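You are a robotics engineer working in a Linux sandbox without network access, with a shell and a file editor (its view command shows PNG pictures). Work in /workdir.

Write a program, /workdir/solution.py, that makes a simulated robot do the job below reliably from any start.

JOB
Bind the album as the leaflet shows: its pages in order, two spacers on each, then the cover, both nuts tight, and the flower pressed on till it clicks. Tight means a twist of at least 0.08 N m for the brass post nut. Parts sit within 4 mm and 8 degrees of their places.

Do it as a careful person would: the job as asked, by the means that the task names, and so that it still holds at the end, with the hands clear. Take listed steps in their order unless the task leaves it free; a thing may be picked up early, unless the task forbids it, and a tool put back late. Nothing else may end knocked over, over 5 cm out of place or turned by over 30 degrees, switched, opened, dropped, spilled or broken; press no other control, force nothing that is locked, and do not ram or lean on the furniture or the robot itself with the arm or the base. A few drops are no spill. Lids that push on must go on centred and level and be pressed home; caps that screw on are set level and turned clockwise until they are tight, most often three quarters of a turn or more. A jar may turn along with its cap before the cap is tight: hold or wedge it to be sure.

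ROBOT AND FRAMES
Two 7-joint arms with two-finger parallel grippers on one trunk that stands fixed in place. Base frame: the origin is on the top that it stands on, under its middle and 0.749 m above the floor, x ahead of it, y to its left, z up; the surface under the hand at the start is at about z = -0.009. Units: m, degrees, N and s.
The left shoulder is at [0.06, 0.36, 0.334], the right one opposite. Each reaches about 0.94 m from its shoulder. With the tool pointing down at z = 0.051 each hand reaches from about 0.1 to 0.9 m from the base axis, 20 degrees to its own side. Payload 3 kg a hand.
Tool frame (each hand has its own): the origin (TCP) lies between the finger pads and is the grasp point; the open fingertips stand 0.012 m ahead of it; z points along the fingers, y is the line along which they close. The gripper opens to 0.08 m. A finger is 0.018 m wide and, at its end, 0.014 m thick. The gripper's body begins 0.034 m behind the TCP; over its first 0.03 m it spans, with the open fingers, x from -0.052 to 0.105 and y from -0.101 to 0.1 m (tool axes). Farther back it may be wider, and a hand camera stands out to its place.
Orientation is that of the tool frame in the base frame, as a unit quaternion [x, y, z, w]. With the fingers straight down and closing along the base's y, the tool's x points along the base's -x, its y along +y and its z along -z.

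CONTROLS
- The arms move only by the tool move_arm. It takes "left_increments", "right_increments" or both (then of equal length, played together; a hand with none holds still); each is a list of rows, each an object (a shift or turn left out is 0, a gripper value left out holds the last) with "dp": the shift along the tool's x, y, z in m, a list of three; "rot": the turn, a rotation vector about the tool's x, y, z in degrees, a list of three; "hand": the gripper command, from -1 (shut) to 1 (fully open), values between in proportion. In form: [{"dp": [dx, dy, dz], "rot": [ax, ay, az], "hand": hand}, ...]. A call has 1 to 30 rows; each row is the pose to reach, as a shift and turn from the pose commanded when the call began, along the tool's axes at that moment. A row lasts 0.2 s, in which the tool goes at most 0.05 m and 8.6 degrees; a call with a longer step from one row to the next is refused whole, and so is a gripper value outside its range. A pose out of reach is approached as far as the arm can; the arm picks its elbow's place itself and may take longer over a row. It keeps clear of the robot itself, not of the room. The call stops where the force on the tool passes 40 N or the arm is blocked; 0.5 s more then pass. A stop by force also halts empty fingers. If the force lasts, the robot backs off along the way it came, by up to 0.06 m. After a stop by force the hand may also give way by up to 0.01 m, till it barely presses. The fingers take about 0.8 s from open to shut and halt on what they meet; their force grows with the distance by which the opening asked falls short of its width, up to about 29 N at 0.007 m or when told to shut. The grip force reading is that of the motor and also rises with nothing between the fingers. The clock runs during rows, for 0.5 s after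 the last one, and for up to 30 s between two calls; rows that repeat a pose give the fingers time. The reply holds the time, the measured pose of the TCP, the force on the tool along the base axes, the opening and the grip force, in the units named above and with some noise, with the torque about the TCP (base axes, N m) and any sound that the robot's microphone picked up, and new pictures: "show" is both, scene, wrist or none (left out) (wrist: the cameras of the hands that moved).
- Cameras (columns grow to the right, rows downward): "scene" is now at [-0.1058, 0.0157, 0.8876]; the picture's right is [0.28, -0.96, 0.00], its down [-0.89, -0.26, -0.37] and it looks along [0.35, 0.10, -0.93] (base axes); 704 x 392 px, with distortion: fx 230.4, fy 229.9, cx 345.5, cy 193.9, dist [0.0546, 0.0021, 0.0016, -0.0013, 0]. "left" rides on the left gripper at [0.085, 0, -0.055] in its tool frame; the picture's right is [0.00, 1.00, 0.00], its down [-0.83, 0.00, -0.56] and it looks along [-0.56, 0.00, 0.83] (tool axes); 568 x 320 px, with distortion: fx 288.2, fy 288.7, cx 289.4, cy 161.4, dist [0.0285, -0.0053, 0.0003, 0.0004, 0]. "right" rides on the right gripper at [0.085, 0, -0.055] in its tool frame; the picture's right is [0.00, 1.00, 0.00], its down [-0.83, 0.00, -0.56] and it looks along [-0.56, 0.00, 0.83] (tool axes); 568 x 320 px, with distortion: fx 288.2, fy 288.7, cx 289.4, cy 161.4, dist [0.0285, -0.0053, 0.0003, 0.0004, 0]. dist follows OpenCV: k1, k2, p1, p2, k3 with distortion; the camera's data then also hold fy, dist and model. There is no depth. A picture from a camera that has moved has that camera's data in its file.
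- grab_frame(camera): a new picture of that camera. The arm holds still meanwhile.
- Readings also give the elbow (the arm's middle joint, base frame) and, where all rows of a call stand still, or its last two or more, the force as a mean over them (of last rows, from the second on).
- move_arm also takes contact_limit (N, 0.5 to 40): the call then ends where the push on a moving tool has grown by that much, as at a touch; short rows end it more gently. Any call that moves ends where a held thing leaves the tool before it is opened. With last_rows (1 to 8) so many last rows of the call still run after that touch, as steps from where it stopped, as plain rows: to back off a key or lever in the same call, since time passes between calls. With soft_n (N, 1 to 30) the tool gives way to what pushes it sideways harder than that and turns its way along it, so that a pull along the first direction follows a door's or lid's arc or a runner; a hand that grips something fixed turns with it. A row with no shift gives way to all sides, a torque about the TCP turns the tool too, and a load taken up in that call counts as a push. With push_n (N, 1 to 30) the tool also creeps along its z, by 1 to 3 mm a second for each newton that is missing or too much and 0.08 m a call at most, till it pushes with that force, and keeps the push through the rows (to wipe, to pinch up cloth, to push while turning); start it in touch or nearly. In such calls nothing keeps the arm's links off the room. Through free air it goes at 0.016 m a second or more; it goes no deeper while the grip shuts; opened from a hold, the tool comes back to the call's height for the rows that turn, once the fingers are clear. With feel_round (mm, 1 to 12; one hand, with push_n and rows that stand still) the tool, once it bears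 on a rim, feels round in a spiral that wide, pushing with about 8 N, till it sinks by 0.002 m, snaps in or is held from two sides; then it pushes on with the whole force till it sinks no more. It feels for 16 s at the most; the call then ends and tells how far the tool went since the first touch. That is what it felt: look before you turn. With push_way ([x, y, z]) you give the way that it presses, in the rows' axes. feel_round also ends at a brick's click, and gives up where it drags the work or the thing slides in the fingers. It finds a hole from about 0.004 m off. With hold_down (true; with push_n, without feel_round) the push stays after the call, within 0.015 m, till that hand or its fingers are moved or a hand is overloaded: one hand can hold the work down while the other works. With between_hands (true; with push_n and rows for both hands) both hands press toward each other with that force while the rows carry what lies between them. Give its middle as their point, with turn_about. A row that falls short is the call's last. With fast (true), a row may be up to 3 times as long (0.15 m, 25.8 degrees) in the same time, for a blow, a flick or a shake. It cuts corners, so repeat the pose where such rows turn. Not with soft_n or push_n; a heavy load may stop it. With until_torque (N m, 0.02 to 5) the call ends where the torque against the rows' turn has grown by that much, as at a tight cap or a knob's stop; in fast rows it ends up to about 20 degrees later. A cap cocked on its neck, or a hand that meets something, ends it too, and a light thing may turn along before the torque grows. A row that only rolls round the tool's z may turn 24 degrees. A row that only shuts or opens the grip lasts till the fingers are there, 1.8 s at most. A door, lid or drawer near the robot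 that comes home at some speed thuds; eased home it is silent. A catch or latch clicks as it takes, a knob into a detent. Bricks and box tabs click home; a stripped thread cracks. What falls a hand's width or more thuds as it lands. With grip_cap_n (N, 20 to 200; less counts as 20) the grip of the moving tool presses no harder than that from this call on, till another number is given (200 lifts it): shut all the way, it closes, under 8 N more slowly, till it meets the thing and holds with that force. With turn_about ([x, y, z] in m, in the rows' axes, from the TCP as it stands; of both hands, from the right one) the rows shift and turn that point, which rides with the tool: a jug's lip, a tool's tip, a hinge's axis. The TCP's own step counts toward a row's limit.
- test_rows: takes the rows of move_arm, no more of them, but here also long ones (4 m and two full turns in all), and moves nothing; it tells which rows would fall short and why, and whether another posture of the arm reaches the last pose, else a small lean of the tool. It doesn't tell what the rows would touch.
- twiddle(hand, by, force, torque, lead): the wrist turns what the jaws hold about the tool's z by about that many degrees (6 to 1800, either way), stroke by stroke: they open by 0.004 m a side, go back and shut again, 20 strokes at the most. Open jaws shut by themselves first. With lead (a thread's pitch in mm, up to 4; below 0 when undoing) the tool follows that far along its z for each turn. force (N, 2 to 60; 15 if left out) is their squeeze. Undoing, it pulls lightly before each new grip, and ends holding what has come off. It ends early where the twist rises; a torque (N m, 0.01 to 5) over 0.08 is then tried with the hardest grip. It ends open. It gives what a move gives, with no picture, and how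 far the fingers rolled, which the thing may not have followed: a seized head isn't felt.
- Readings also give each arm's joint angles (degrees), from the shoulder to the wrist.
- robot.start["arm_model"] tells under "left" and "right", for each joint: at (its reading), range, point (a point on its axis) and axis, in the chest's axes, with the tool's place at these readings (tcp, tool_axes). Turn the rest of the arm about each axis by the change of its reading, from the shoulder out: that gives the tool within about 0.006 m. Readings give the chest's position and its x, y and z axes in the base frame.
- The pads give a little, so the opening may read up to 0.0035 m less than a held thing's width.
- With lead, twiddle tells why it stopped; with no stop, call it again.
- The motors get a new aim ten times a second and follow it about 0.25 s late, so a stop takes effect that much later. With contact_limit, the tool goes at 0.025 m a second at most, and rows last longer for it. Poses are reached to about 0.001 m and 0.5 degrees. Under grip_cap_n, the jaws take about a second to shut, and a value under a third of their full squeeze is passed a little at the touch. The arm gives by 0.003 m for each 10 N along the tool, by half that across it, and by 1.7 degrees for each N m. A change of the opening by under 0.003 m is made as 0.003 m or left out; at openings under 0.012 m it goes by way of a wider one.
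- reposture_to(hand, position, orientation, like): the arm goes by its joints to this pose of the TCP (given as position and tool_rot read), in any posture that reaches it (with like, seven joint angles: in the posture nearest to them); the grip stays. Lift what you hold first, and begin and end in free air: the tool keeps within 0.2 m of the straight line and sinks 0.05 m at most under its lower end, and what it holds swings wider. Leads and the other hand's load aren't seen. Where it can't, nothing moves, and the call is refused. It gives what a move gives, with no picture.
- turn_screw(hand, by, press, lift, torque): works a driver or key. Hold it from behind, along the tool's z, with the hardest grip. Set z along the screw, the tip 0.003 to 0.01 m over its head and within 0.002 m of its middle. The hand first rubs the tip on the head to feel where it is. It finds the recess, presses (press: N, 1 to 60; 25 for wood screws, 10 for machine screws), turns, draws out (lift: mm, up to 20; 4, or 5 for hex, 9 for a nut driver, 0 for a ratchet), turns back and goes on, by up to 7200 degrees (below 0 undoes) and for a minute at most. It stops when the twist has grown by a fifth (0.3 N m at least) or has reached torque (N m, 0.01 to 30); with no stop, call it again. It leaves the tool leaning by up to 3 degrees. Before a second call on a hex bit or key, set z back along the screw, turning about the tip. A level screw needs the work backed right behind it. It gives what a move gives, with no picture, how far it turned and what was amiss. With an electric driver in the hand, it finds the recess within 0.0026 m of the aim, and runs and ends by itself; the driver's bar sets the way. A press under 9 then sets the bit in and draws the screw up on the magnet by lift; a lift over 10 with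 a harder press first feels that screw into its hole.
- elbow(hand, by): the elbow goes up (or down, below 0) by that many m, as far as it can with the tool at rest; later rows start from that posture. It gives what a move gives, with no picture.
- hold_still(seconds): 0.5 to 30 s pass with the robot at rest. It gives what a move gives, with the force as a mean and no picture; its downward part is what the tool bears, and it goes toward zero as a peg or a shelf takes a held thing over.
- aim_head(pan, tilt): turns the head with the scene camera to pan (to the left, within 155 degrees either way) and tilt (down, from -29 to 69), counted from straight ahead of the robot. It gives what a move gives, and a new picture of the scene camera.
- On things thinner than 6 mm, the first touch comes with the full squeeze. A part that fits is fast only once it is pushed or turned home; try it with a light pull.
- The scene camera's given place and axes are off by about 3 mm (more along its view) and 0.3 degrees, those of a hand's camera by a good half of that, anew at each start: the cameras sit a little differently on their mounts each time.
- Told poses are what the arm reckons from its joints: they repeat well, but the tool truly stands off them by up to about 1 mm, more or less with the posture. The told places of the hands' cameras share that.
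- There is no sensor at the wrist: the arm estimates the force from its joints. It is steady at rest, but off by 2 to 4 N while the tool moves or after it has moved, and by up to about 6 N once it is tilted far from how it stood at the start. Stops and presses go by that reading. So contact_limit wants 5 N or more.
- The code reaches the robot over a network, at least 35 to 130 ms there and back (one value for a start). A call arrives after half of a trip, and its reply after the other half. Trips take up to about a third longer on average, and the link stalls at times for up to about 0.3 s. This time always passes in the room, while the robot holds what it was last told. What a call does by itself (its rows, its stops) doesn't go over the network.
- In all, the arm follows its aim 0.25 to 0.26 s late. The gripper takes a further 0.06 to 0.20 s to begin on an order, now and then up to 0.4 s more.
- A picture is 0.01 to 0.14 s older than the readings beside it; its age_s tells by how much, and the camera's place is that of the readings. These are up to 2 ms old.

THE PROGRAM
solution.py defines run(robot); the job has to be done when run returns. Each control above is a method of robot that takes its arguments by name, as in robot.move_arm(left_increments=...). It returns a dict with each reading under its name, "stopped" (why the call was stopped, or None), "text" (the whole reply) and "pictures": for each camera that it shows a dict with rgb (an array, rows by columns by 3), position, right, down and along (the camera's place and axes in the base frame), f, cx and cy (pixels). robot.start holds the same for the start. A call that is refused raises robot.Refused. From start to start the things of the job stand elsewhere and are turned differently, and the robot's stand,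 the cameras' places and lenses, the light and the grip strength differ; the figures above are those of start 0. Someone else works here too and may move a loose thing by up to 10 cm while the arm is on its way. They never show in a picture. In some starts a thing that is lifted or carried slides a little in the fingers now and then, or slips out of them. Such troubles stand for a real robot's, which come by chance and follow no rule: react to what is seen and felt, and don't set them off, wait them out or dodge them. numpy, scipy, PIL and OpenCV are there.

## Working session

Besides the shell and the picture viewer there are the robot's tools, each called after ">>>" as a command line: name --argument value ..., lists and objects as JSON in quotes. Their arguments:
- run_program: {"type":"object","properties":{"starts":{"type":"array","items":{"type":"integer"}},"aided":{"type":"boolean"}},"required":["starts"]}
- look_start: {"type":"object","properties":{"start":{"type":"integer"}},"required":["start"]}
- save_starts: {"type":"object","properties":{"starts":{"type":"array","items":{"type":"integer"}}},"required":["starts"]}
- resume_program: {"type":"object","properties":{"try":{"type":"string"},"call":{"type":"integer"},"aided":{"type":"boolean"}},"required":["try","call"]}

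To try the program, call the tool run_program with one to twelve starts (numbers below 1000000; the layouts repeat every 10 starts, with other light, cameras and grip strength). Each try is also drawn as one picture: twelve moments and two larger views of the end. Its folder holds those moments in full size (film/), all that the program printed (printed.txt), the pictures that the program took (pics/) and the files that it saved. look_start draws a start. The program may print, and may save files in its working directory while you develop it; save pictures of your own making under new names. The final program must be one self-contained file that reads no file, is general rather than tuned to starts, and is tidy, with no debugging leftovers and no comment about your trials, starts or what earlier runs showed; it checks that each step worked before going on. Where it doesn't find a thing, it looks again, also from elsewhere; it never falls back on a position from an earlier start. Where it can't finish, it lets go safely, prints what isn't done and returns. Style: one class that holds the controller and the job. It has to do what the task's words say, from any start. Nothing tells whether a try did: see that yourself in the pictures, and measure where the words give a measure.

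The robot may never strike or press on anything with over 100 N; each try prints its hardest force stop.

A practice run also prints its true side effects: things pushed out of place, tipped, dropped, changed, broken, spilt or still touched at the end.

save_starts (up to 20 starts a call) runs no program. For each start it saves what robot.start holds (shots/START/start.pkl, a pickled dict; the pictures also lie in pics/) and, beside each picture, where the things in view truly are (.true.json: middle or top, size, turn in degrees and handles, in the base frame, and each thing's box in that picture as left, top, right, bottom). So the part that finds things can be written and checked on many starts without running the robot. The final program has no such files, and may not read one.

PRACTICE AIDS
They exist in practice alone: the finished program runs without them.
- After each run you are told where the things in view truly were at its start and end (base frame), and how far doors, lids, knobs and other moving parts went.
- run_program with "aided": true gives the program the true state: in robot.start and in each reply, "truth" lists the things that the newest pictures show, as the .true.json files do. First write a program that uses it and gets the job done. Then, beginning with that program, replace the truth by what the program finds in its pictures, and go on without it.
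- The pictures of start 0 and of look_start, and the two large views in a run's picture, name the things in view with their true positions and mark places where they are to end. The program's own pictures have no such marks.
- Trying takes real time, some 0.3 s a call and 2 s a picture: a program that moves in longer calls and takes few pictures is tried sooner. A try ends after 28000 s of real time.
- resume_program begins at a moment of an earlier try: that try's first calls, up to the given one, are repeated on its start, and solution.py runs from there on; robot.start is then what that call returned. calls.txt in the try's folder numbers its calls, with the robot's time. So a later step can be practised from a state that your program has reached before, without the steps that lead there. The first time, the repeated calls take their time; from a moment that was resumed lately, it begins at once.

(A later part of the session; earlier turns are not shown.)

```bash
cd /workdir; sed -n 331,800p src/f_job.py
```

```text
            spread = (doubt, doubt, 0.001 * (kind in SHEETS or len(views) > 1), tilt, tilt, tilt)
            pose, _ = fit(views, kind, outline_of(kind), pose, spread)
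        pose, score = judge(views[-1], kind, pose, doubt)
        if score < 0.55:
            raise RuntimeError(f'the {kind} is no longer where it was')
        return pose

    def find_seated(self, delivery, rise):
        """The pose of a part that sits in its place, or at most this much higher; None if none does."""
        kind, seat = delivery.hold.kind, delivery.pose
        self.go_to(delivery)
        spread = (0.0015, 0.0015, 0.001 + rise / 3, {'spacer': 0, 'nut': 0, 'flower': 10}.get(kind, 1))
        pose, steps = fit(self.look_twice(delivery.hold.hand), kind, outline_of(kind), raised(seat, rise / 2), spread)
        off, plain = pose - seat, support(steps, 0.4 if kind == 'spacer' else 0.15) > 0.5
        return pose if plain and length(off[:2]) < 0.005 and -0.003 < off[2] < 0.003 + rise else None

    def free_post_length(self):
        return np.clip(POST_TOP - self.pile - 0.001, 0.005, 0.03)

    def measure_board(self, hand):
        """Takes the empty hand over the posts and sets the board's pose by them."""
        middle = HOLES.mean(0)
        above = on(self.board, middle + up(HOVER))
        found = np.vstack([postures(hand, above + rot_z(yaw) @ (0.035, 0, 0), tool_axes(yaw, lean))[:20]
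                           for yaw in self.board[3] + np.array([0, 180]) for lean in (0, 10)])
        found = found[(self.spare_room(hand, found, self.solids()) > WIDE_BERTH).all(1)]
        self.park(OTHER[hand])
        self.travel(hand, found[awkwardness(found).argmin()])
        pose = find_pins(self.look_twice(hand), shifted(self.board, middle + up(POST_TOP)), HOLES - middle,
                         self.free_post_length())
        self.board = level(np.r_[on(pose, -middle)[:2], self.table], pose[3])

    def examine(self, view):
        """Measures how the thing sits in the fingers. Tells whether it sits well, and much as it did before."""
        hold = self.hold
        turn = tool_axes(0, hold.lean) @ view.tool_axes.T
        local = SimpleNamespace(**{**vars(view), 'position': turn @ (view.position - view.tcp), 'axes': view.axes @ turn.T})
        spread = {'spacer': (0.0015, 0.0003), 'nut': (0.0015, 0.0003),
                  'flower': (0.001, 0.0003, 0, 8)}.get(hold.kind, (0.002, 0.001, 0.002, 2, 3, 1))
        outline = outline_of(hold.kind)
        grip, steps = fit([local], 'any' if hold.kind == 'flower' else hold.kind, outline, hold.grip, spread)
        slide, hold.grip = length((grip - hold.grip)[:3]), grip
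        if hold.kind == 'nut' and abs(fit([local], 'nut', outline, grip, (0.001, 0, 0, 0, 5))[0][4]) > 8:
            return False
        return support(steps, 0.1) > 0.55 and (hold.kind in SHEETS or slide < 0.002)

    def check_hold(self, view):
        if not self.examine(view):
            raise RuntimeError(f'the {self.hold.kind} has slid in the fingers')

    # ------------------------------------------------------------------------ fetching things

    def note_table(self, height):
        self.touches.append(height)
        change = np.median(self.touches) - self.table
        self.table += change
        self.board = raised(self.board, change)
        for thing in self.things:
            thing.pose = raised(thing.pose, change)

    def pick(self, way):
        hold, pose = way.hold, way.pose
        hand, kind, width = hold.hand, hold.kind, GRIPS[hold.kind][0]
        self.go_to(way)
        self.things = [thing for thing in self.things if length((thing.pose - pose)[:2]) > 0]
        self.set_gap(hand, width + 2 * SIDE_ROOM)
        views = [self.look(hand)]
        pose = self.confirm(views, kind, pose, 0.003)
        self.glide(hand, *tool_for(hold, shifted(pose, up(0.03))))
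        views.append(self.look(hand))
        pose = self.confirm(views, kind, pose, 0.001)
        if self.glide(hand, *tool_for(hold, shifted(pose, up(0.003))), step=0.004, contact_limit=TOUCH + 2):
            raise RuntimeError(f'the fingers met something above the {kind}')
        touched = self.glide(hand, *tool_for(hold, shifted(pose, up(-0.008))), step=0.001, contact_limit=TOUCH)
        error = self.tool(hand)[0][2] - GIVE + TIP_ROOM - tool_for(hold, pose)[0][2]
        if touched and abs(pose[2] - self.table) < 0.002:
            self.note_table(pose[2] + error)
        position, axes = tool_for(hold, raised(pose, error))
        self.glide(hand, position, axes)
        self.set_gap(hand, 0)
        if abs(self.gap(hand) - width + 0.001) > 0.003:
            self.set_gap(hand, width + 2 * SIDE_ROOM)
            raise RuntimeError(f'the fingers did not get the {kind}')
        self.hold = make_hold(hand, kind, hold.turn, hold.lean)
        self.hold.grip[2] += position[2] - self.tool(hand)[0][2]
        if hold.turn == hold.lean == 0:
            self.examine(self.look(hand))
        self.rise(hand)

    def set_down(self, wanted):
        """Lays the held thing on a free place from which it can be taken with one of the wanted holds."""
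        hold = self.hold
        yaws = range(0, 360, 30) if hold.kind in SHEETS else (0,)
        poses = np.array([(x, self.board[1] + y, self.table, yaw, 0, 0) for x in np.arange(0.1, 0.62, 0.025)
                          for y in np.arange(-0.45, 0.46, 0.025) for yaw in yaws])
        solids = self.room + FEET + [block(self.board, np.add(JIG, 0.06))]
        solids += [one for thing in self.things for one in blocks_of(thing.kind, thing.pose)]
        free = distance_to(solids, poses[:, None, :3] + underside(hold.kind) @ axes_of(poses).transpose(0, 2, 1)).min(1)
        reach = np.min([np.abs(length(poses[:, :2] - (MIRROR[one.hand] @ FOOT)[:2]) - 0.45) for one in wanted], 0)
        cost = (length(poses[:, :3] - self.tool(hold.hand)[0]) - 8 * np.minimum(free, 0.045)
                + 8 * np.maximum(reach - 0.1, 0))
        for pose in poses[free > 0.015][np.argsort(cost[free > 0.015])][:300]:
            ways = [way for way in self.ways_to_take(hold.kind, pose, [hold]) if way.cost < 2]
            if ways and any(way.cost < 1.5 for way in self.ways_to_take(hold.kind, pose, wanted)):
                break
        else:
            raise RuntimeError(f'there is no free place for the {hold.kind}')
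        way = min(ways, key=self.effort)
        self.go_to(way)
        self.carry(raised(way.pose, 0.03))
        self.carry(raised(way.pose, 0.003), step=0.004, contact_limit=TOUCH + 2)
        self.carry(raised(way.pose, -0.003), step=0.001, contact_limit=TOUCH)
        self.let_go()
        self.things.append(SimpleNamespace(kind=hold.kind, pose=way.pose, score=1.0))

    def effort(self, way):
        hand = way.hold.hand
        return way.cost + np.abs(way.joints - self.joints(hand)).max() / 300 + self.setbacks * self.dice.random()

    def choose(self, kind, poses, wanted=()):
        """The best way to take one of these things, if any: with a wanted hold, unless another is much easier."""
        options = [(self.effort(way), way) for pose in poses for way in self.ways_to_take(kind, pose, wanted)]
        turns = range(0, 360, GRIPS[kind][1]) if kind in SHEETS else (0,)
        for lean in LEANS:
            detour = 2.5 + abs(lean) / 40
            if all(effort > detour for effort, _ in options):
                holds = [make_hold(hand, kind, turn, lean) for hand in HANDS for turn in turns]
                options += [(self.effort(way) + detour, way) for pose in poses
                            for way in self.ways_to_take(kind, pose, holds)]
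        return min(options, key=lambda option: option[0])[1] if options else None

    def clear_album(self):
        """Moves aside the parts that the growing album would put out of reach."""
        for thing in [thing for thing in self.things if length((thing.pose - self.board)[:2]) < 0.2]:
            pile, self.pile = self.pile, FULL_PILE
            hemmed_in = not self.choose(thing.kind, [thing.pose])
            self.pile = pile
            if hemmed_in and (way := self.choose(thing.kind, [thing.pose])):
                self.pick(way)
                self.set_down([make_hold(hand, thing.kind) for hand in HANDS])

    def deliveries(self, kind, place):
        """For each hand that can, its best way to put a part in its place; the best of them first."""
        seats = [turned(shifted(self.board, place), turn) for turn in SEAT_TURNS[kind]]
        ways = sorted((way for hand in HANDS for seat in seats if (way := self.way_to(make_hold(hand, kind), seat))),
                      key=lambda way: way.cost)
        if not ways:
            raise RuntimeError('no arm reaches its place')
        return ways[:1] + [way for way in ways if way.hold.hand != ways[0].hold.hand and way.cost < ways[0].cost + 1.5][:1]

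    def candidates(self, kind):
        """The poses of the things of a kind that may be taken next: first those that lie on others, then sure ones."""
        things = [thing for thing in self.things if thing.kind == kind]
        bases = [block(thing.pose, SIZE[thing.kind]) for thing in self.things if thing.kind in SHEETS]
        sure = [thing for thing in things if thing.score > 0.88]
        strays = [thing for thing in sure if distance_to(bases + self.album(self.pile), thing.pose[:3]) < 0.002]
        return [thing.pose for thing in strays or sure or things]

    def fetch(self, kind, deliveries):
        """Gets a thing of this kind into a hand and brings it over its place; returns the delivery that was used.

        A thing that can't be taken as it must be held is first laid down elsewhere."""
        wanted = [delivery.hold for delivery in deliveries]
        for _ in range(3):
            way = (self.choose(kind, self.candidates(kind), wanted)
                   or self.choose(kind, [thing.pose for thing in self.things if thing.kind == kind], wanted))
            if not way:
                raise RuntimeError(f'no {kind} is within reach')
            for delivery in deliveries:
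                if delivery.hold is way.hold:
                    if kind in SHEETS:
                        self.measure_board(way.hold.hand)
                    self.pick(way)
                    self.go_to(delivery)
                    return delivery
            self.pick(way)
            self.set_down(wanted)
        raise RuntimeError(f'the {kind} can not be held as it must be')

    # ------------------------------------------------------------------------ binding

    def aim_at(self, delivery, place):
        """The pose at which the held part just meets the tips of the posts or the stud that it goes on."""
        hand, kind = self.hold.hand, self.hold.kind
        if kind in SHEETS:
            self.check_hold(self.look(hand))
            return raised(self.board, POST_TOP)
        views = self.look_twice(hand)
        self.check_hold(views[-1])
        top, free = (COVER_FACE + STUD_HEIGHT, STUD_HEIGHT) if kind == 'flower' else (POST_TOP, self.free_post_length())
        tip = find_pins(views, shifted(self.board, np.r_[place[:2], top]), [up(0)], free)
        return level(np.r_[tip[:2], self.table + top], delivery.pose[3])

    def set_on(self, aim):
        """Lowers the held part gently at a pose; tells how far below it its holes have got."""
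        hold = self.hold
        for height in (0.012, 0.007, 0.003):  # each step corrects the last
            self.carry(raised(aim, height), step=0.008)
        self.carry(raised(aim, -0.0065), step=0.001, contact_limit=TOUCH)
        self.check_hold(self.look(hold.hand))
        position, axes = self.tool(hold.hand)
        hole = on(hold.grip, HOLES.mean(0) * (hold.kind in SHEETS))
        return aim[2] - (position + axes @ tool_axes(0).T @ hole)[2]

    def thread(self, delivery, place):
        """Lowers the held sheet or spacer over the posts and lets it go."""
        hold, top = self.hold, self.aim_at(delivery, place)
        for miss in SEARCH:
            if self.set_on(shifted(top, miss)) > 0.004:
                break
            self.glide(hold.hand, self.tool(hold.hand)[0] + up(0.012))
        else:
            raise RuntimeError('it does not go over the post')
        lowest = max(tool_for(hold, shifted(self.board, place))[0][2], top[2] - (0.038 if hold.kind in SHEETS else PALM - 0.003))
        self.glide(hold.hand, np.r_[self.tool(hold.hand)[0][:2], lowest], step=0.004, contact_limit=2 * TOUCH)
        self.let_go()

    def start_nut(self, delivery, place):
        """Sets the held nut on its post and gives it a first turn."""
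        self.set_on(self.aim_at(delivery, place))
        hand, self.hold = self.hold.hand, None
        self.command('twiddle', hand=hand, by=300, lead=THREAD_PITCH, torque=TIGHT)
        self.rise(hand)

    def tighten_nut(self, delivery, pose):
        """Takes the started nut anew, in its very middle, and turns it until it is tight."""
        hand = delivery.hold.hand
        self.set_gap(hand, GRIPS['nut'][0] + 2 * SIDE_ROOM)
        position, axes = tool_for(delivery.hold, raised(pose, TIP_ROOM))
        self.glide(hand, position + up(0.015), axes)
        self.glide(hand, position, axes, step=0.004, contact_limit=TOUCH + 2)
        if not any('twist' in (self.command('twiddle', hand=hand, by=1800, lead=THREAD_PITCH, torque=TIGHT) or '')
                   for _ in range(4)):
            raise RuntimeError('it does not come tight')
        self.rise(hand)
        if self.find_seated(delivery, 0) is None:
            raise RuntimeError('it is not down on the cover')

    def set_flower(self, delivery, place):
        """Sets the held flower on the stud, which is looked for anew after a miss, since the cover has some play."""
        hand, self.clicked = self.hold.hand, False
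        for miss in SEARCH[:7]:
            if self.set_on(shifted(self.aim_at(delivery, place), miss * 0.7)) > 0.002 or self.clicked:
                return self.let_go()
            self.rise(hand)
        raise RuntimeError('it does not go on the stud')

    def press_flower(self, delivery, pose):
        """Presses the flower home with the shut fingers, unless it has clicked already."""
        hand = delivery.hold.hand
        if not self.clicked:
            self.set_gap(hand, 0)
            top = pose[:3] + up(SIZE['flower'][2] + FINGERTIP)
            self.glide(hand, top + up(0.004), step=0.008)
            self.glide(hand, top - up(0.018), step=0.0008, contact_limit=PRESS)
            self.rise(hand)
        if not self.clicked:
            raise RuntimeError('it has not clicked')

    def add(self, kind, place):
        """Puts a part in its place, sees that it is there and makes it fast."""
        put, fasten = {'nut': (self.start_nut, self.tighten_nut),
                       'flower': (self.set_flower, self.press_flower)}.get(kind, (self.thread, None))
        rise = POST_TOP - COVER_FACE if kind == 'nut' else 0
        delivery = self.deliveries(kind, place)[0]
        pose = self.find_seated(delivery, rise) if self.in_doubt else None
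        if pose is None:
            if self.in_doubt:
                self.survey()
            delivery = self.fetch(kind, self.deliveries(kind, place))
            delivery.pose = turned(shifted(self.board, place), delivery.pose[3] - self.board[3])
            put(delivery, place)
            pose = self.find_seated(delivery, rise)
            if pose is None:
                raise RuntimeError('it is not in its place')
        if fasten:
            fasten(delivery, pose)
        if kind in SHEETS:
            self.pile += SIZE[kind][2] + HANDLE_HEIGHT
        self.done += 1

    def free_hands(self):
        """Lifts both hands clear of the work and lays down what is held."""
        for hand in HANDS:
            self.rise(hand)
        if self.hold:
            self.set_down([make_hold(hand, self.hold.kind) for hand in HANDS])

    def get_ready(self):
        if not self.mount_errors:
            self.unfold()
        self.survey()

    def withdraw(self):
        for hand in HANDS:
            self.park(hand)

    def persist(self, name, action, *arguments):
        """Tries an action, each time with free hands, and tells whether it worked."""
        self.in_doubt = False
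        for self.setbacks in range(TRIES):
            try:
                self.free_hands()
                action(*arguments)
                return True
            except (RuntimeError, self.robot.Refused) as trouble:
                print(f'Trouble with {name}: {trouble}')
                self.in_doubt |= self.hold is None
        return False

    def bind(self):
        if self.persist('the first look', self.get_ready):
            for name, kind, place in self.steps:
                if not self.persist(name, self.add, kind, place):
                    break
        if not self.persist('clearing the hands', self.withdraw) and self.hold:
            hand = self.hold.hand
            self.glide(hand, self.tool(hand)[0] - up(HOVER), step=0.004, contact_limit=TOUCH)
            self.let_go()
        left = [name for name, _, _ in self.steps[self.done:]]
        print('Not done: ' + ', '.join(left) if left else 'The album is bound.')


def run(robot):
    AlbumBinder(robot).bind()
```

```bash
cd /workdir; cat dev/wrap.py dev/w.py lg pp st mk.sh dev/ed.py; ls runs | tail -30; ls runs/015_start34 | head -30
```

```text
# ======================= dev only
import time as _time, traceback as _tb, pickle as _pk, builtins as _bi
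_log = open('log.txt', 'w')
np.set_printoptions(suppress=True, linewidth=220, precision=4, legacy='1.25')
def L(*a): _bi.print(*a, file=_log, flush=True)
def print(*a): L('PRINT', *a); _bi.print(*[str(x)[:80] for x in a])
def mm(p): return np.r_[np.asarray(p[:3]) * 1000, p[3:]].round(2)
_fit, _judge = fit, judge
_verbose = [False]
def fit(views, kind, outline, pose, spread):
    p, s = _fit(views, kind, outline, pose, spread)
    if _verbose[0]: L('   fit', kind, mm(p), 'd', mm(p - pose), 'sup %.2f/%.2f vis %.2f med %.2f' % (support(s, .1), support(s, .4), np.isfinite(s).mean(), np.nanmedian(s) if np.isfinite(s).any() else 0))
    return p, s
def judge(*a, **k):
    r = _judge(*a, **k)
    if _verbose[0]: L('   judge', a[1], '%.2f' % r[1])
    return r
class Spy:
    def __init__(s, robot): s.r = robot; s.n = 0; s.start = robot.start; s.Refused = robot.Refused
    def __getattr__(s, name):
        def call(**k):
            s.n += 1
            h = k.get('hand') or k.get('camera') or ('left' if 'left_increments' in k else 'right')
            try: r = getattr(s.r, name)(**k)
            except s.Refused as e: L(f'  #{s.n} REFUSED', name, h, e); raise
            if name in ('grab_frame', 'test_rows'): L(f'  #{s.n}', name, h); return r
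            ex = {a: b for a, b in k.items() if a not in ('hand', 'position', 'orientation', 'like') and 'increments' not in a}
            rows = k.get(h + '_increments')
            if rows: ex['n'] = len(rows); ex.update({a: (np.array(b) * (1000 if a == 'dp' else 1)).round(1).tolist() for a, b in rows[-1].items()})
            other = [l for l in r['text'].split('\n') if not l.startswith(('time', 'left_', 'right_', 'chest', 'head', 'left joints', 'right joints'))]
            L(f'  #{s.n}', name, h, ex, 't', r['time'], (np.array(r[h + '_position']) * 1000).round(1), 'F', r[h + '_force'], 'T', r[h + '_wrist_torque'][2], 'gap', r[h + '_finger_gap'], 'q', np.round(r[h + '_joint angles']).astype(int), ('TEXT ' + ' | '.join(other)) if other else '', ('STOP ' + r['stopped']) if r['stopped'] else '')
            return r
        return call
class Dev(AlbumBinder):
    def survey(s):
        _verbose[0] = False; L('SURVEY begins'); s.t0 = _time.process_time(); AlbumBinder.survey(s)
    def clear_album(s):
        _verbose[0] = True
        L('SURVEY cpu %.1f' % (_time.process_time() - s.t0), 'table', s.table, 'board', mm(s.board), {h: mm(e) for h, e in s.mount_errors.items()})
        for t in s.things: L('    thing', t.kind, mm(t.pose), '%.2f' % t.score)
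        AlbumBinder.clear_album(s)
    def save(s):
        _pk.dump({k: v for k, v in vars(s).items() if k not in ('robot', 'reading')}, open(f'state_{s.robot.n}.pkl', 'wb'))
def _trace(name):
    f = getattr(Dev, name)
    def g(s, *a, **k):
        def show(x):
            if hasattr(x, 'joints'): return f'{x.hold.hand} {x.hold.kind} turn {x.hold.turn} lean {x.hold.lean} {mm(x.pose)} cost {x.cost:.2f}'
            return mm(x) if isinstance(x, np.ndarray) else x if isinstance(x, (str, float, int)) else ''
        L(name.upper(), *[show(x) for x in a], f'[call {s.robot.n} t {s.reading["time"]} cpu {_time.process_time():.0f}]')
        if name == 'add': s.save()
        r = f(s, *a, **k)
        if isinstance(r, (float, bool, np.bool_)) or name == 'find_seated' and r is None: L('  ', name, '->', r)
        return r
    setattr(Dev, name, g)
for _n in dir(Dev):
    if _n in ('add', 'pick', 'set_down', 'set_on', 'find_seated', 'examine', 'measure_board', 'let_go', 'tighten_nut', 'press_flower', 'turn_over'): _trace(_n)
def run(robot):
    d = Dev(Spy(robot))
    try:
        if 'experiment' in globals(): _verbose[0] = True; experiment(d)
        else: d.bind()
    except Exception: L(_tb.format_exc()); _bi.print(_tb.format_exc()[-300:])
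    L('END', d.reading['time'], _time.process_time())
import sys,time,glob,re,pickle
exec(''.join(open(f).read() for f in sorted(glob.glob('/workdir/src/[a-f]_*.py'))))
from u import picpath,gap_at,state,loadpic,bgr,grid
np.set_printoptions(suppress=True,linewidth=220,precision=3,legacy='1.25')
def mm(p): return np.r_[np.asarray(p[:3]) * 1000, p[3:]].round(2)
def getview(run,call):
    pic=loadpic(picpath(run,call)); h,g=gap_at(run,call); v=make_view(pic,g,state(run,call)['mount_errors'][h]); v.pic=pic; v.hand=h; return v
def logged(run,what):
    out=[];n=0
    for l in open(f'/workdir/runs/{run.replace("_","_start")}/log.txt'):
        if m:=re.match(r'  #(\d+)',l): n=int(m.group(1))
        if l.startswith('   fit '+what):
            p=np.array(re.search(r'\[(.*?)\]',l).group(1).split(),float); p[:3]/=1000; p=np.pad(p,(0,6-len(p))); out.append((n,p))
    return out
def crop(v,point,half=28,S=5,pts=(),gamma=.8):
    u,w=project(v,point).round().astype(int); im=cv2.copyMakeBorder(bgr(v.pic),half,half,half,half,0)[w:w+2*half,u:u+2*half]
    im=cv2.resize((255*(im/255.)**gamma).astype(np.uint8),None,fx=S,fy=S,interpolation=cv2.INTER_CUBIC)
    for P,c in zip(pts,[(0,0,255),(255,255,0),(255,0,255)]):
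        for a,b in project(v,P): cv2.circle(im,(int((a-u+half+.5)*S),int((b-w+half+.5)*S)),1,c,-1)
    return im
#!/bin/bash
# lg run fromcall tocall
awk -v a=$2 -v b=$3 '/^  #/{n=substr($1,2)+0} n>=a&&n<=b' /workdir/runs/${1/_/_start}/log.txt | sed "s/'//g; s/move_arm //; s/contact_limit/cl/; s/reposture_to/rep/; s/TEXT stopped.*STOP/STOP/; s/, rot: \[-\?0\.[0-9], -\?0\.[0-9], -\?0\.[0-9]\]//; s/  */ /g; s/(.... \?. \?hand): //" | cut -c1-${W:-200}
#!/usr/bin/env python3
# pp run n1 n2 ... : grid of the program's pictures -> v/a.png
import sys,glob,cv2,numpy as np,os
sys.path.insert(0,'/workdir/dev'); from u import grid,picpath
ims=[]; run=None
for a in sys.argv[1:]:
    if '_' in a: run=a; continue
    f=picpath(run,int(a))
    im=cv2.imread(f); im=(255*(im/255.)**.8).astype(np.uint8); cv2.putText(im,f'{run} {a}',(4,16),0,.55,(255,255,255),2); ims.append(im)
cols=int(os.environ.get('C',min(3,len(ims)))); grid(ims,cols,'a',float(os.environ.get('S',0.75)))
#!/usr/bin/env python3
# st run call : writes dev/state.py with the embedded state
import sys,base64
b=open(f'/workdir/runs/{sys.argv[1].replace("_","_start")}/state_{sys.argv[2]}.pkl','rb').read()
open('/workdir/dev/state.py','w').write(f"def load(d):\n    import base64\n    vars(d).update(_pk.loads(base64.b64decode({base64.b64encode(b)!r})))\n")
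#!/bin/bash
# mk.sh final | dev [extra files]
cd /workdir; cat src/[a-f]_*.py > solution.py
if [ "$1" = dev ]; then shift; cat dev/wrap.py "$@" >> solution.py; fi
python -c "import ast;ast.parse(open('solution.py').read())"; wc -l solution.py
def edit(p, *pairs):
    p='/workdir/'+p; s=open(p).read()
    for a,b in pairs:
        assert s.count(a)==1,(p,a,s.count(a))
        s=s.replace(a,b)
    open(p,'w').write(s)
def between(p, a, b, new):
    p='/workdir/'+p; s=open(p).read(); i=s.index(a); j=s.index(b,i) if b else len(s)
    open(p,'w').write(s[:i]+new+s[j:])
007_start12
007_start13
007_start14
007_start15
007_start16
007_start17
007_start18
007_start19
008_start2
008_start7
009_start10
009_start2
010_start21
010_start25
011_start21
012_start21
013_start21
014_start21
015_start30
015_start31
015_start32
015_start33
015_start34
015_start35
015_start36
015_start37
015_start38
015_start39
015_start42
015_start46
calls.txt
film
film.png
log.txt
pics
printed.txt
solution.py
state_134.pkl
state_165.pkl
state_174.pkl
state_222.pkl
state_275.pkl
state_325.pkl
state_37.pkl
state_379.pkl
state_70.pkl
```

```bash
cd /workdir; cat runs/015_start34/printed.txt | head; grep -n -i "trouble" runs/015_start34/log.txt | head
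```

```text
Trouble with the yellow page: the yellow is no longer where it was
Trouble with the yellow page: the yellow is no longer where it was
Trouble with the yellow page: the yellow is no longer where it was
Trouble with the yellow page: the yellow is no longer where it was
Trouble with the yellow page: the yellow is no longer where it was
Trouble with the yellow page: the yellow is no longer where it was
Not done: the yellow page, the far spacer on the yellow page, the near spacer on
294:PRINT Trouble with the yellow page: the yellow is no longer where it was
370:PRINT Trouble with the yellow page: the yellow is no longer where it was
451:PRINT Trouble with the yellow page: the yellow is no longer where it was
529:PRINT Trouble with the yellow page: the yellow is no longer where it was
611:PRINT Trouble with the yellow page: the yellow is no longer where it was
695:PRINT Trouble with the yellow page: the yellow is no longer where it was
```

```bash
cd /workdir; sed -n 278,296p runs/015_start34/log.txt | cut -c1-230; grep -A25 "SURVEY cpu" runs/015_start34/log.txt | head -22
```

```text
  #164 move_arm right {'n': 2, 'dp': [-0.2, -50.0, -0.5], 'rot': [-0.3, -0.0, -0.1]} t 237.3 [325.  294.2 112.7] F [1.0, 0.5, 1.7] T 0.16 gap 0.0257 q [ 32  55  47  86 -44  59  26]  
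  #165 grab_frame right
   fit spacer [325.87 293.44   6.66  64.92   0.     0.  ] d [ 1.   -1.11 -1.64 -0.    0.    0.  ] sup 0.80/0.62 vis 1.00 med 0.53
ADD yellow [ 0.   0.  19.2] [call 165 t 237.3 cpu 83]
PICK left yellow turn 216 lean 53 [ 200.79  416.71   -2.9  -132.67    0.      0.  ] cost 0.82 [call 165 t 237.3 cpu 84]
  #166 reposture_to right {} t 241.0 [ 508.7 -329.1  339.6] F [1.5, 1.3, 1.5] T 0.07 gap 0.0257 q [  2 -17   2 136   1  61  -1]  
  #167 reposture_to right {} t 243.6 [ 239.6 -671.5  380.3] F [0.9, -0.5, 1.8] T 0.06 gap 0.0257 q [-58 -36  -1 146  -1  70   1]  
  #168 reposture_to left {} t 245.8 [262.1 402.1 112.1] F [1.4, -0.1, 0.5] T -0.07 gap 0.0262 q [-10   5  -2 155   0  73   0]  
  #169 move_arm left {'n': 1, 'hand': -0.1} t 246.8 [262.2 402.3 112.2] F [1.1, 0.1, 0.5] T -0.06 gap 0.0381 q [-10   5  -2 155   0  73   0]  
  #170 grab_frame left
   fit yellow [ 200.93  417.52   -2.9  -132.54    0.      0.  ] d [ 0.14  0.82 -0.    0.12  0.    0.  ] sup 0.90/0.81 vis 0.85 med 0.68
   judge yellow 0.90
  #171 move_arm left {'n': 5, 'dp': [-0.2, 0.8, 111.0], 'rot': [0.2, 0.0, -0.1]} t 248.6 [174.6 385.8  44.9] F [1.5, -1.1, -0.9] T -0.13 gap 0.0381 q [ -6  13  -5 168   1  53  -1]  
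  #172 grab_frame left
   fit yellow [ 201.2   418.26   -2.9  -132.4     0.      0.  ] d [0.28 0.74 0.   0.14 0.   0.  ] sup 0.00/0.00 vis 0.13 med 0.00
   judge yellow 0.00
PRINT Trouble with the yellow page: the yellow is no longer where it was
  #173 move_arm left {'n': 3, 'dp': [24.0, 0.1, -18.0], 'rot': [0.0, 0.0, 0.0]} t 249.9 [174.9 385.9  75.3] F [1.0, 0.0, -1.4] T -0.05 gap 0.0381 q [ -6   4  -5 169   0  59   0]  
  #174 move_arm left {'n': 4, 'dp': [-0.4, -0.3, -61.5], 'rot': [0.0, 0.0, 0.0]} t 251.3 [223.7 395.6 112.1] F [0.9, -1.2, -0.3] T -0.16 gap 0.0381 q [ -6   1  -6 162   0  70   0]  
SURVEY cpu 50.0 table -0.0016785698213569672 board [353.15 243.8   -1.68 -90.07   0.     0.  ] {'left': array([ 3.4 ,  0.19, -5.19]), 'right': array([ 1.79, -0.17,  0.23])}
    thing cover [391.88  29.4   -1.68 -80.78   0.     0.  ] 0.99
    thing pink [ 520.54  645.6    -1.68 -136.7     0.      0.  ] 0.98
    thing blue [141.65 678.77  -1.68 -29.8    0.     0.  ] 0.97
    thing orange [340.51 492.25  -1.68 -87.75   0.     0.  ] 0.97
    thing green [ 536.72 -150.45   -1.68  160.61    0.      0.  ] 0.97
    thing yellow [ 200.79  416.71   -1.68 -132.67    0.      0.  ] 0.91
    thing spacer [280.34 -60.25  -1.68   0.     0.     0.  ] 1.00
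    thing spacer [286.88 -21.07  -1.68   0.     0.     0.  ] 1.00
    thing spacer [300.14  88.36  -1.68   0.     0.     0.  ] 1.00
    thing spacer [375.27 372.26  -1.68   0.     0.     0.  ] 1.00
    thing spacer [193.37  75.44  -1.68   0.     0.     0.  ] 1.00
    thing flower [ 338.77 -250.07   -1.68   17.37    0.      0.  ] 1.00
    thing spacer [269.47 134.27  -1.68   0.     0.     0.  ] 1.00
    thing spacer [324.64 334.29  -1.68   0.     0.     0.  ] 1.00
    thing spacer [235.36 278.56  -1.68   0.     0.     0.  ] 1.00
    thing nut [ 135.29 -180.36   -1.68    0.      0.      0.  ] 1.00
    thing spacer [206.6  181.24  -1.68   0.     0.     0.  ] 1.00
    thing spacer [165.34 175.09  -1.68   0.     0.     0.  ] 1.00
    thing nut [183.09 301.67  -1.68   0.     0.     0.  ] 1.00
ADD pink [0. 0. 9.] [call 37 t 60.5 cpu 71]
MEASURE_BOARD left [call 37 t 60.5 cpu 71]
```

```bash
cd /workdir; for r in 37 38 35 39 46; do echo == $r; grep -n -B12 "no longer" runs/015_start$r/log.txt | grep -E "PICK|grab_frame|fit |judge|PRINT" | cut -c1-170 | head -24; done
```

```text
== 37
294-PICK left yellow turn 216 lean 53 [ 240.05  326.13   -7.55 -169.68    0.      0.  ] cost 0.63 [call 178 t 311.1 cpu 143]
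299-  #183 grab_frame left
300-   fit yellow [ 241.2   325.64   -7.55 -169.71    0.      0.  ] d [ 1.15 -0.49  0.   -0.03  0.    0.  ] sup 0.98/0.85 vis 0.83 med 0.66
301-   judge yellow 0.98
303-  #185 grab_frame left
304-   fit yellow [ 241.21  325.46   -7.55 -169.27    0.      0.  ] d [ 0.01 -0.18  0.    0.44  0.    0.  ] sup 0.00/0.00 vis 0.13 med 0.76
305-   judge yellow 0.00
306:PRINT Trouble with the yellow page: the yellow is no longer where it was
370-PICK left yellow turn 216 lean 53 [ 239.88  326.09   -7.55 -169.69    0.      0.  ] cost 0.63 [call 226 t 375.5 cpu 199]
373-  #229 grab_frame left
374-   fit yellow [ 241.46  325.41   -7.55 -169.69    0.      0.  ] d [ 1.58 -0.68  0.    0.    0.    0.  ] sup 0.99/0.85 vis 0.84 med 0.67
375-   judge yellow 0.99
377-  #231 grab_frame left
378-   fit yellow [ 241.32  325.62   -7.55 -169.2     0.      0.  ] d [-0.15  0.21  0.    0.49  0.    0.  ] sup 0.00/0.00 vis 0.14 med 0.75
379-   judge yellow 0.00
380:PRINT Trouble with the yellow page: the yellow is no longer where it was
446-PICK left yellow turn 216 lean 46 [ 239.86  326.09   -7.55 -169.68    0.      0.  ] cost 1.01 [call 274 t 462.5 cpu 255]
450-  #278 grab_frame left
451-   fit yellow [ 241.49  325.82   -7.55 -169.72    0.      0.  ] d [ 1.63 -0.27  0.   -0.05  0.    0.  ] sup 0.98/0.86 vis 0.79 med 0.67
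452-   judge yellow 0.98
454-  #280 grab_frame left
455-   fit yellow [ 241.33  325.59   -7.55 -168.95    0.      0.  ] d [-0.16 -0.22  0.    0.77  0.    0.  ] sup 0.00/0.00 vis 0.15 med 0.83
456-   judge yellow 0.00
457:PRINT Trouble with the yellow page: the yellow is no longer where it was
== 38
872-  #530 grab_frame left
873-   fit orange [280.04 288.11  -3.2  152.95   0.     0.  ] d [-0.5  -0.29  0.    0.    0.    0.  ] sup 1.00/0.83 vis 0.76 med 0.62
874-   judge orange 1.00
876-  #532 grab_frame left
877-   fit orange [280.62 288.53  -3.2  153.37   0.     0.  ] d [0.58 0.42 0.   0.43 0.   0.  ] sup 0.00/0.00 vis 0.18 med 0.77
878-   judge orange 0.00
879:PRINT Trouble with the orange page: the orange is no longer where it was
932-PICK left orange turn 180 lean 38 [280.3  288.54  -3.2  153.05   0.     0.  ] cost 0.17 [call 571 t 795.8 cpu 178]
936-  #575 grab_frame left
937-   fit orange [279.97 288.19  -3.2  152.92   0.     0.  ] d [-0.33 -0.34  0.   -0.13  0.    0.  ] sup 1.00/0.85 vis 0.77 med 0.65
938-   judge orange 1.00
940-  #577 grab_frame left
941-   fit orange [280.21 288.34  -3.2  153.28   0.     0.  ] d [0.24 0.15 0.   0.35 0.   0.  ] sup 0.00/0.00 vis 0.18 med 0.74
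942-   judge orange 0.00
943:PRINT Trouble with the orange page: the orange is no longer where it was
1002-PICK left orange turn 180 lean 38 [280.41 288.49  -3.2  152.96   0.     0.  ] cost 0.15 [call 622 t 888.1 cpu 212]
1006-  #626 grab_frame left
1007-   fit orange [279.95 288.29  -3.2  153.04   0.     0.  ] d [-0.46 -0.2   0.    0.09  0.    0.  ] sup 1.00/0.83 vis 0.77 med 0.61
1008-   judge orange 1.00
1010-  #628 grab_frame left
1011-   fit orange [280.01 288.73  -3.2  153.21   0.     0.  ] d [0.07 0.45 0.   0.17 0.   0.  ] sup 0.00/0.00 vis 0.18 med 0.78
1012-   judge orange 0.00
1013:PRINT Trouble with the orange page: the orange is no longer where it was
1074-PICK right orange turn 180 lean 38 [280.27 288.42  -3.2  153.02   0.     0.  ] cost 1.06 [call 675 t 985.0 cpu 243]
== 35
217-  #130 grab_frame left
218-   fit any [347.11   6.94  59.37 -90.66   0.     0.  ] d [-0.28  0.56 -0.13  0.23  0.    0.  ] sup 1.00/0.74 vis 1.00 med 0.48
219-PICK left yellow turn 0 lean 0 [283.92 136.21 -10.   -85.37   0.     0.  ] cost 0.00 [call 130 t 208.5 cpu 87]
222-  #133 grab_frame left
223-   fit yellow [283.65 135.01 -10.   -85.69   0.     0.  ] d [-0.27 -1.19 -0.   -0.31  0.    0.  ] sup 1.00/0.92 vis 0.63 med 0.65
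224-   judge yellow 1.00
226-  #135 grab_frame left
227-   fit yellow [286.23 134.4  -10.   -89.13   0.     0.  ] d [ 2.58 -0.61  0.   -3.44  0.    0.  ] sup 0.11/0.05 vis 0.71 med 0.00
228-   judge yellow 0.11
229:PRINT Trouble with the yellow page: the yellow is no longer where it was
1237-PICK right nut turn 0 lean 38 [ 135.75 -503.61   -9.8   300.      0.      0.  ] cost 0.27 [call 754 t 1193.2 cpu 206]
1242-  #759 grab_frame right
1243-   fit nut [ 137.82 -503.08   -9.8   300.      0.      0.  ] d [ 2.07  0.53 -0.    0.    0.    0.  ] sup 1.00/0.97 vis 1.00 med 0.51
1244-   judge nut 1.00
1246-  #761 grab_frame right
1247-   fit nut [ 136.95 -503.42   -9.8   300.      0.      0.  ] d [-0.86 -0.34  0.    0.    0.    0.  ] sup 1.00/0.73 vis 1.00 med 0.61
1248-   judge nut 0.00
1249:PRINT Trouble with the near nut: the nut is no longer where it was
== 39
1279-   fit nut [ 345.15 -123.09   53.6    68.51    0.      0.  ] d [-0.47 -1.32  0.06 -0.    0.    0.  ] sup 1.00/1.00 vis 1.00 med 0.82
1281-PICK right nut turn 0 lean 28 [ 274.81 -352.76   -9.46  345.      0.      0.  ] cost 0.38 [call 789 t 1275.6 cpu 237]
1284-  #792 grab_frame right
1285-   fit nut [ 274.69 -352.03   -9.46  345.      0.      0.  ] d [-0.11  0.73 -0.    0.    0.    0.  ] sup 1.00/1.00 vis 1.00 med 0.84
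1286-   judge nut 1.00
1288-  #794 grab_frame right
1289-   fit nut [ 275.53 -351.85   -9.46  345.      0.      0.  ] d [0.84 0.18 0.   0.   0.   0.  ] sup 1.00/1.00 vis 1.00 med 0.52
1290-   judge nut 0.00
1291:PRINT Trouble with the near nut: the nut is no longer where it was
1341-PICK right nut turn 0 lean 28 [ 275.1  -352.42   -9.46  345.      0.      0.  ] cost 0.38 [call 835 t 1338.0 cpu 259]
1345-  #839 grab_frame right
1346-   fit nut [ 274.54 -351.98   -9.46  345.      0.      0.  ] d [-0.56  0.44 -0.    0.    0.    0.  ] sup 1.00/1.00 vis 1.00 med 0.84
1347-   judge nut 1.00
1349-  #841 grab_frame right
1350-   fit nut [ 275.46 -351.8    -9.46  345.      0.      0.  ] d [0.93 0.18 0.   0.   0.   0.  ] sup 1.00/0.93 vis 1.00 med 0.54
1351-   judge nut 0.00
1352:PRINT Trouble with the near nut: the nut is no longer where it was
1405-PICK right nut turn 0 lean 28 [ 275.12 -352.62   -9.46  345.      0.      0.  ] cost 0.38 [call 885 t 1420.1 cpu 280]
1409-  #889 grab_frame right
1410-   fit nut [ 274.74 -352.17   -9.46  345.      0.      0.  ] d [-0.38  0.45 -0.    0.    0.    0.  ] sup 1.00/1.00 vis 1.00 med 0.84
1411-   judge nut 1.00
1413-  #891 grab_frame right
1414-   fit nut [ 275.38 -351.52   -9.46  345.      0.      0.  ] d [0.63 0.65 0.   0.   0.   0.  ] sup 1.00/0.90 vis 1.00 med 0.55
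1415-   judge nut 0.00
== 46
201-PICK left spacer turn 0 lean 15 [415.29 498.2    1.02  15.     0.     0.  ] cost 1.67 [call 125 t 221.3 cpu 107]
204-  #128 grab_frame left
205-   fit spacer [414.36 504.77   1.02  15.     0.     0.  ] d [-0.93  6.56 -0.    0.    0.    0.  ] sup 0.63/0.13 vis 1.00 med 0.18
206-   fit spacer [414.37 504.77   1.02  15.     0.     0.  ] d [0.01 0.   0.   0.   0.   0.  ] sup 0.67/0.13 vis 1.00 med 0.18
207-   judge spacer 0.63
209-  #130 grab_frame left
210-   fit spacer [414.09 504.74   1.71  15.     0.     0.  ] d [-0.28 -0.03  0.69  0.    0.    0.  ] sup 0.60/0.15 vis 1.00 med 0.15
211-   fit spacer [413.95 504.74   1.71  15.     0.     0.  ] d [-0.14  0.    0.    0.    0.    0.  ] sup 0.60/0.13 vis 1.00 med 0.14
212-   judge spacer 0.53
213:PRINT Trouble with the pink page: the spacer is no longer where it was
284-PICK left spacer turn 0 lean 28 [414.75 493.39  10.8   30.     0.     0.  ] cost 1.75 [call 175 t 307.8 cpu 150]
287-  #178 grab_frame left
288-   fit spacer [416.65 491.83  10.8   30.     0.     0.  ] d [ 1.9  -1.56  0.    0.    0.    0.  ] sup 0.67/0.20 vis 1.00 med 0.20
289-   fit spacer [416.64 491.84  10.8   30.     0.     0.  ] d [-0.01  0.    0.    0.    0.    0.  ] sup 0.67/0.20 vis 1.00 med 0.19
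290-   judge spacer 0.67
292-  #180 grab_frame left
293-   fit spacer [418.71 492.71  -0.5   30.     0.     0.  ] d [  2.07   0.87 -11.3    0.     0.     0.  ] sup 0.53/0.28 vis 1.00 med 0.14
294-   fit spacer [419.04 492.93  -0.5   30.     0.     0.  ] d [ 0.34  0.22 -0.    0.    0.    0.  ] sup 0.47/0.30 vis 1.00 med 0.08
295-   judge spacer 0.47
296:PRINT Trouble with the pink page: the spacer is no longer where it was
364-PICK right spacer turn 0 lean 28 [316.46 366.12  -8.8  255.     0.     0.  ] cost 1.60 [call 222 t 394.6 cpu 195]
368-  #226 grab_frame right
369-   fit spacer [316.29 366.52  -8.8  255.     0.     0.  ] d [-0.17  0.41 -0.    0.    0.    0.  ] sup 0.57/0.30 vis 1.00 med 0.21
370-   judge spacer 0.57
```

```bash
cd /workdir; C=3 S=0.8 ./pp 015_34 170 172 015_38 532 015_35 133 135 761 015_39 792 794 015_46 128
```

```text
(no output)
```

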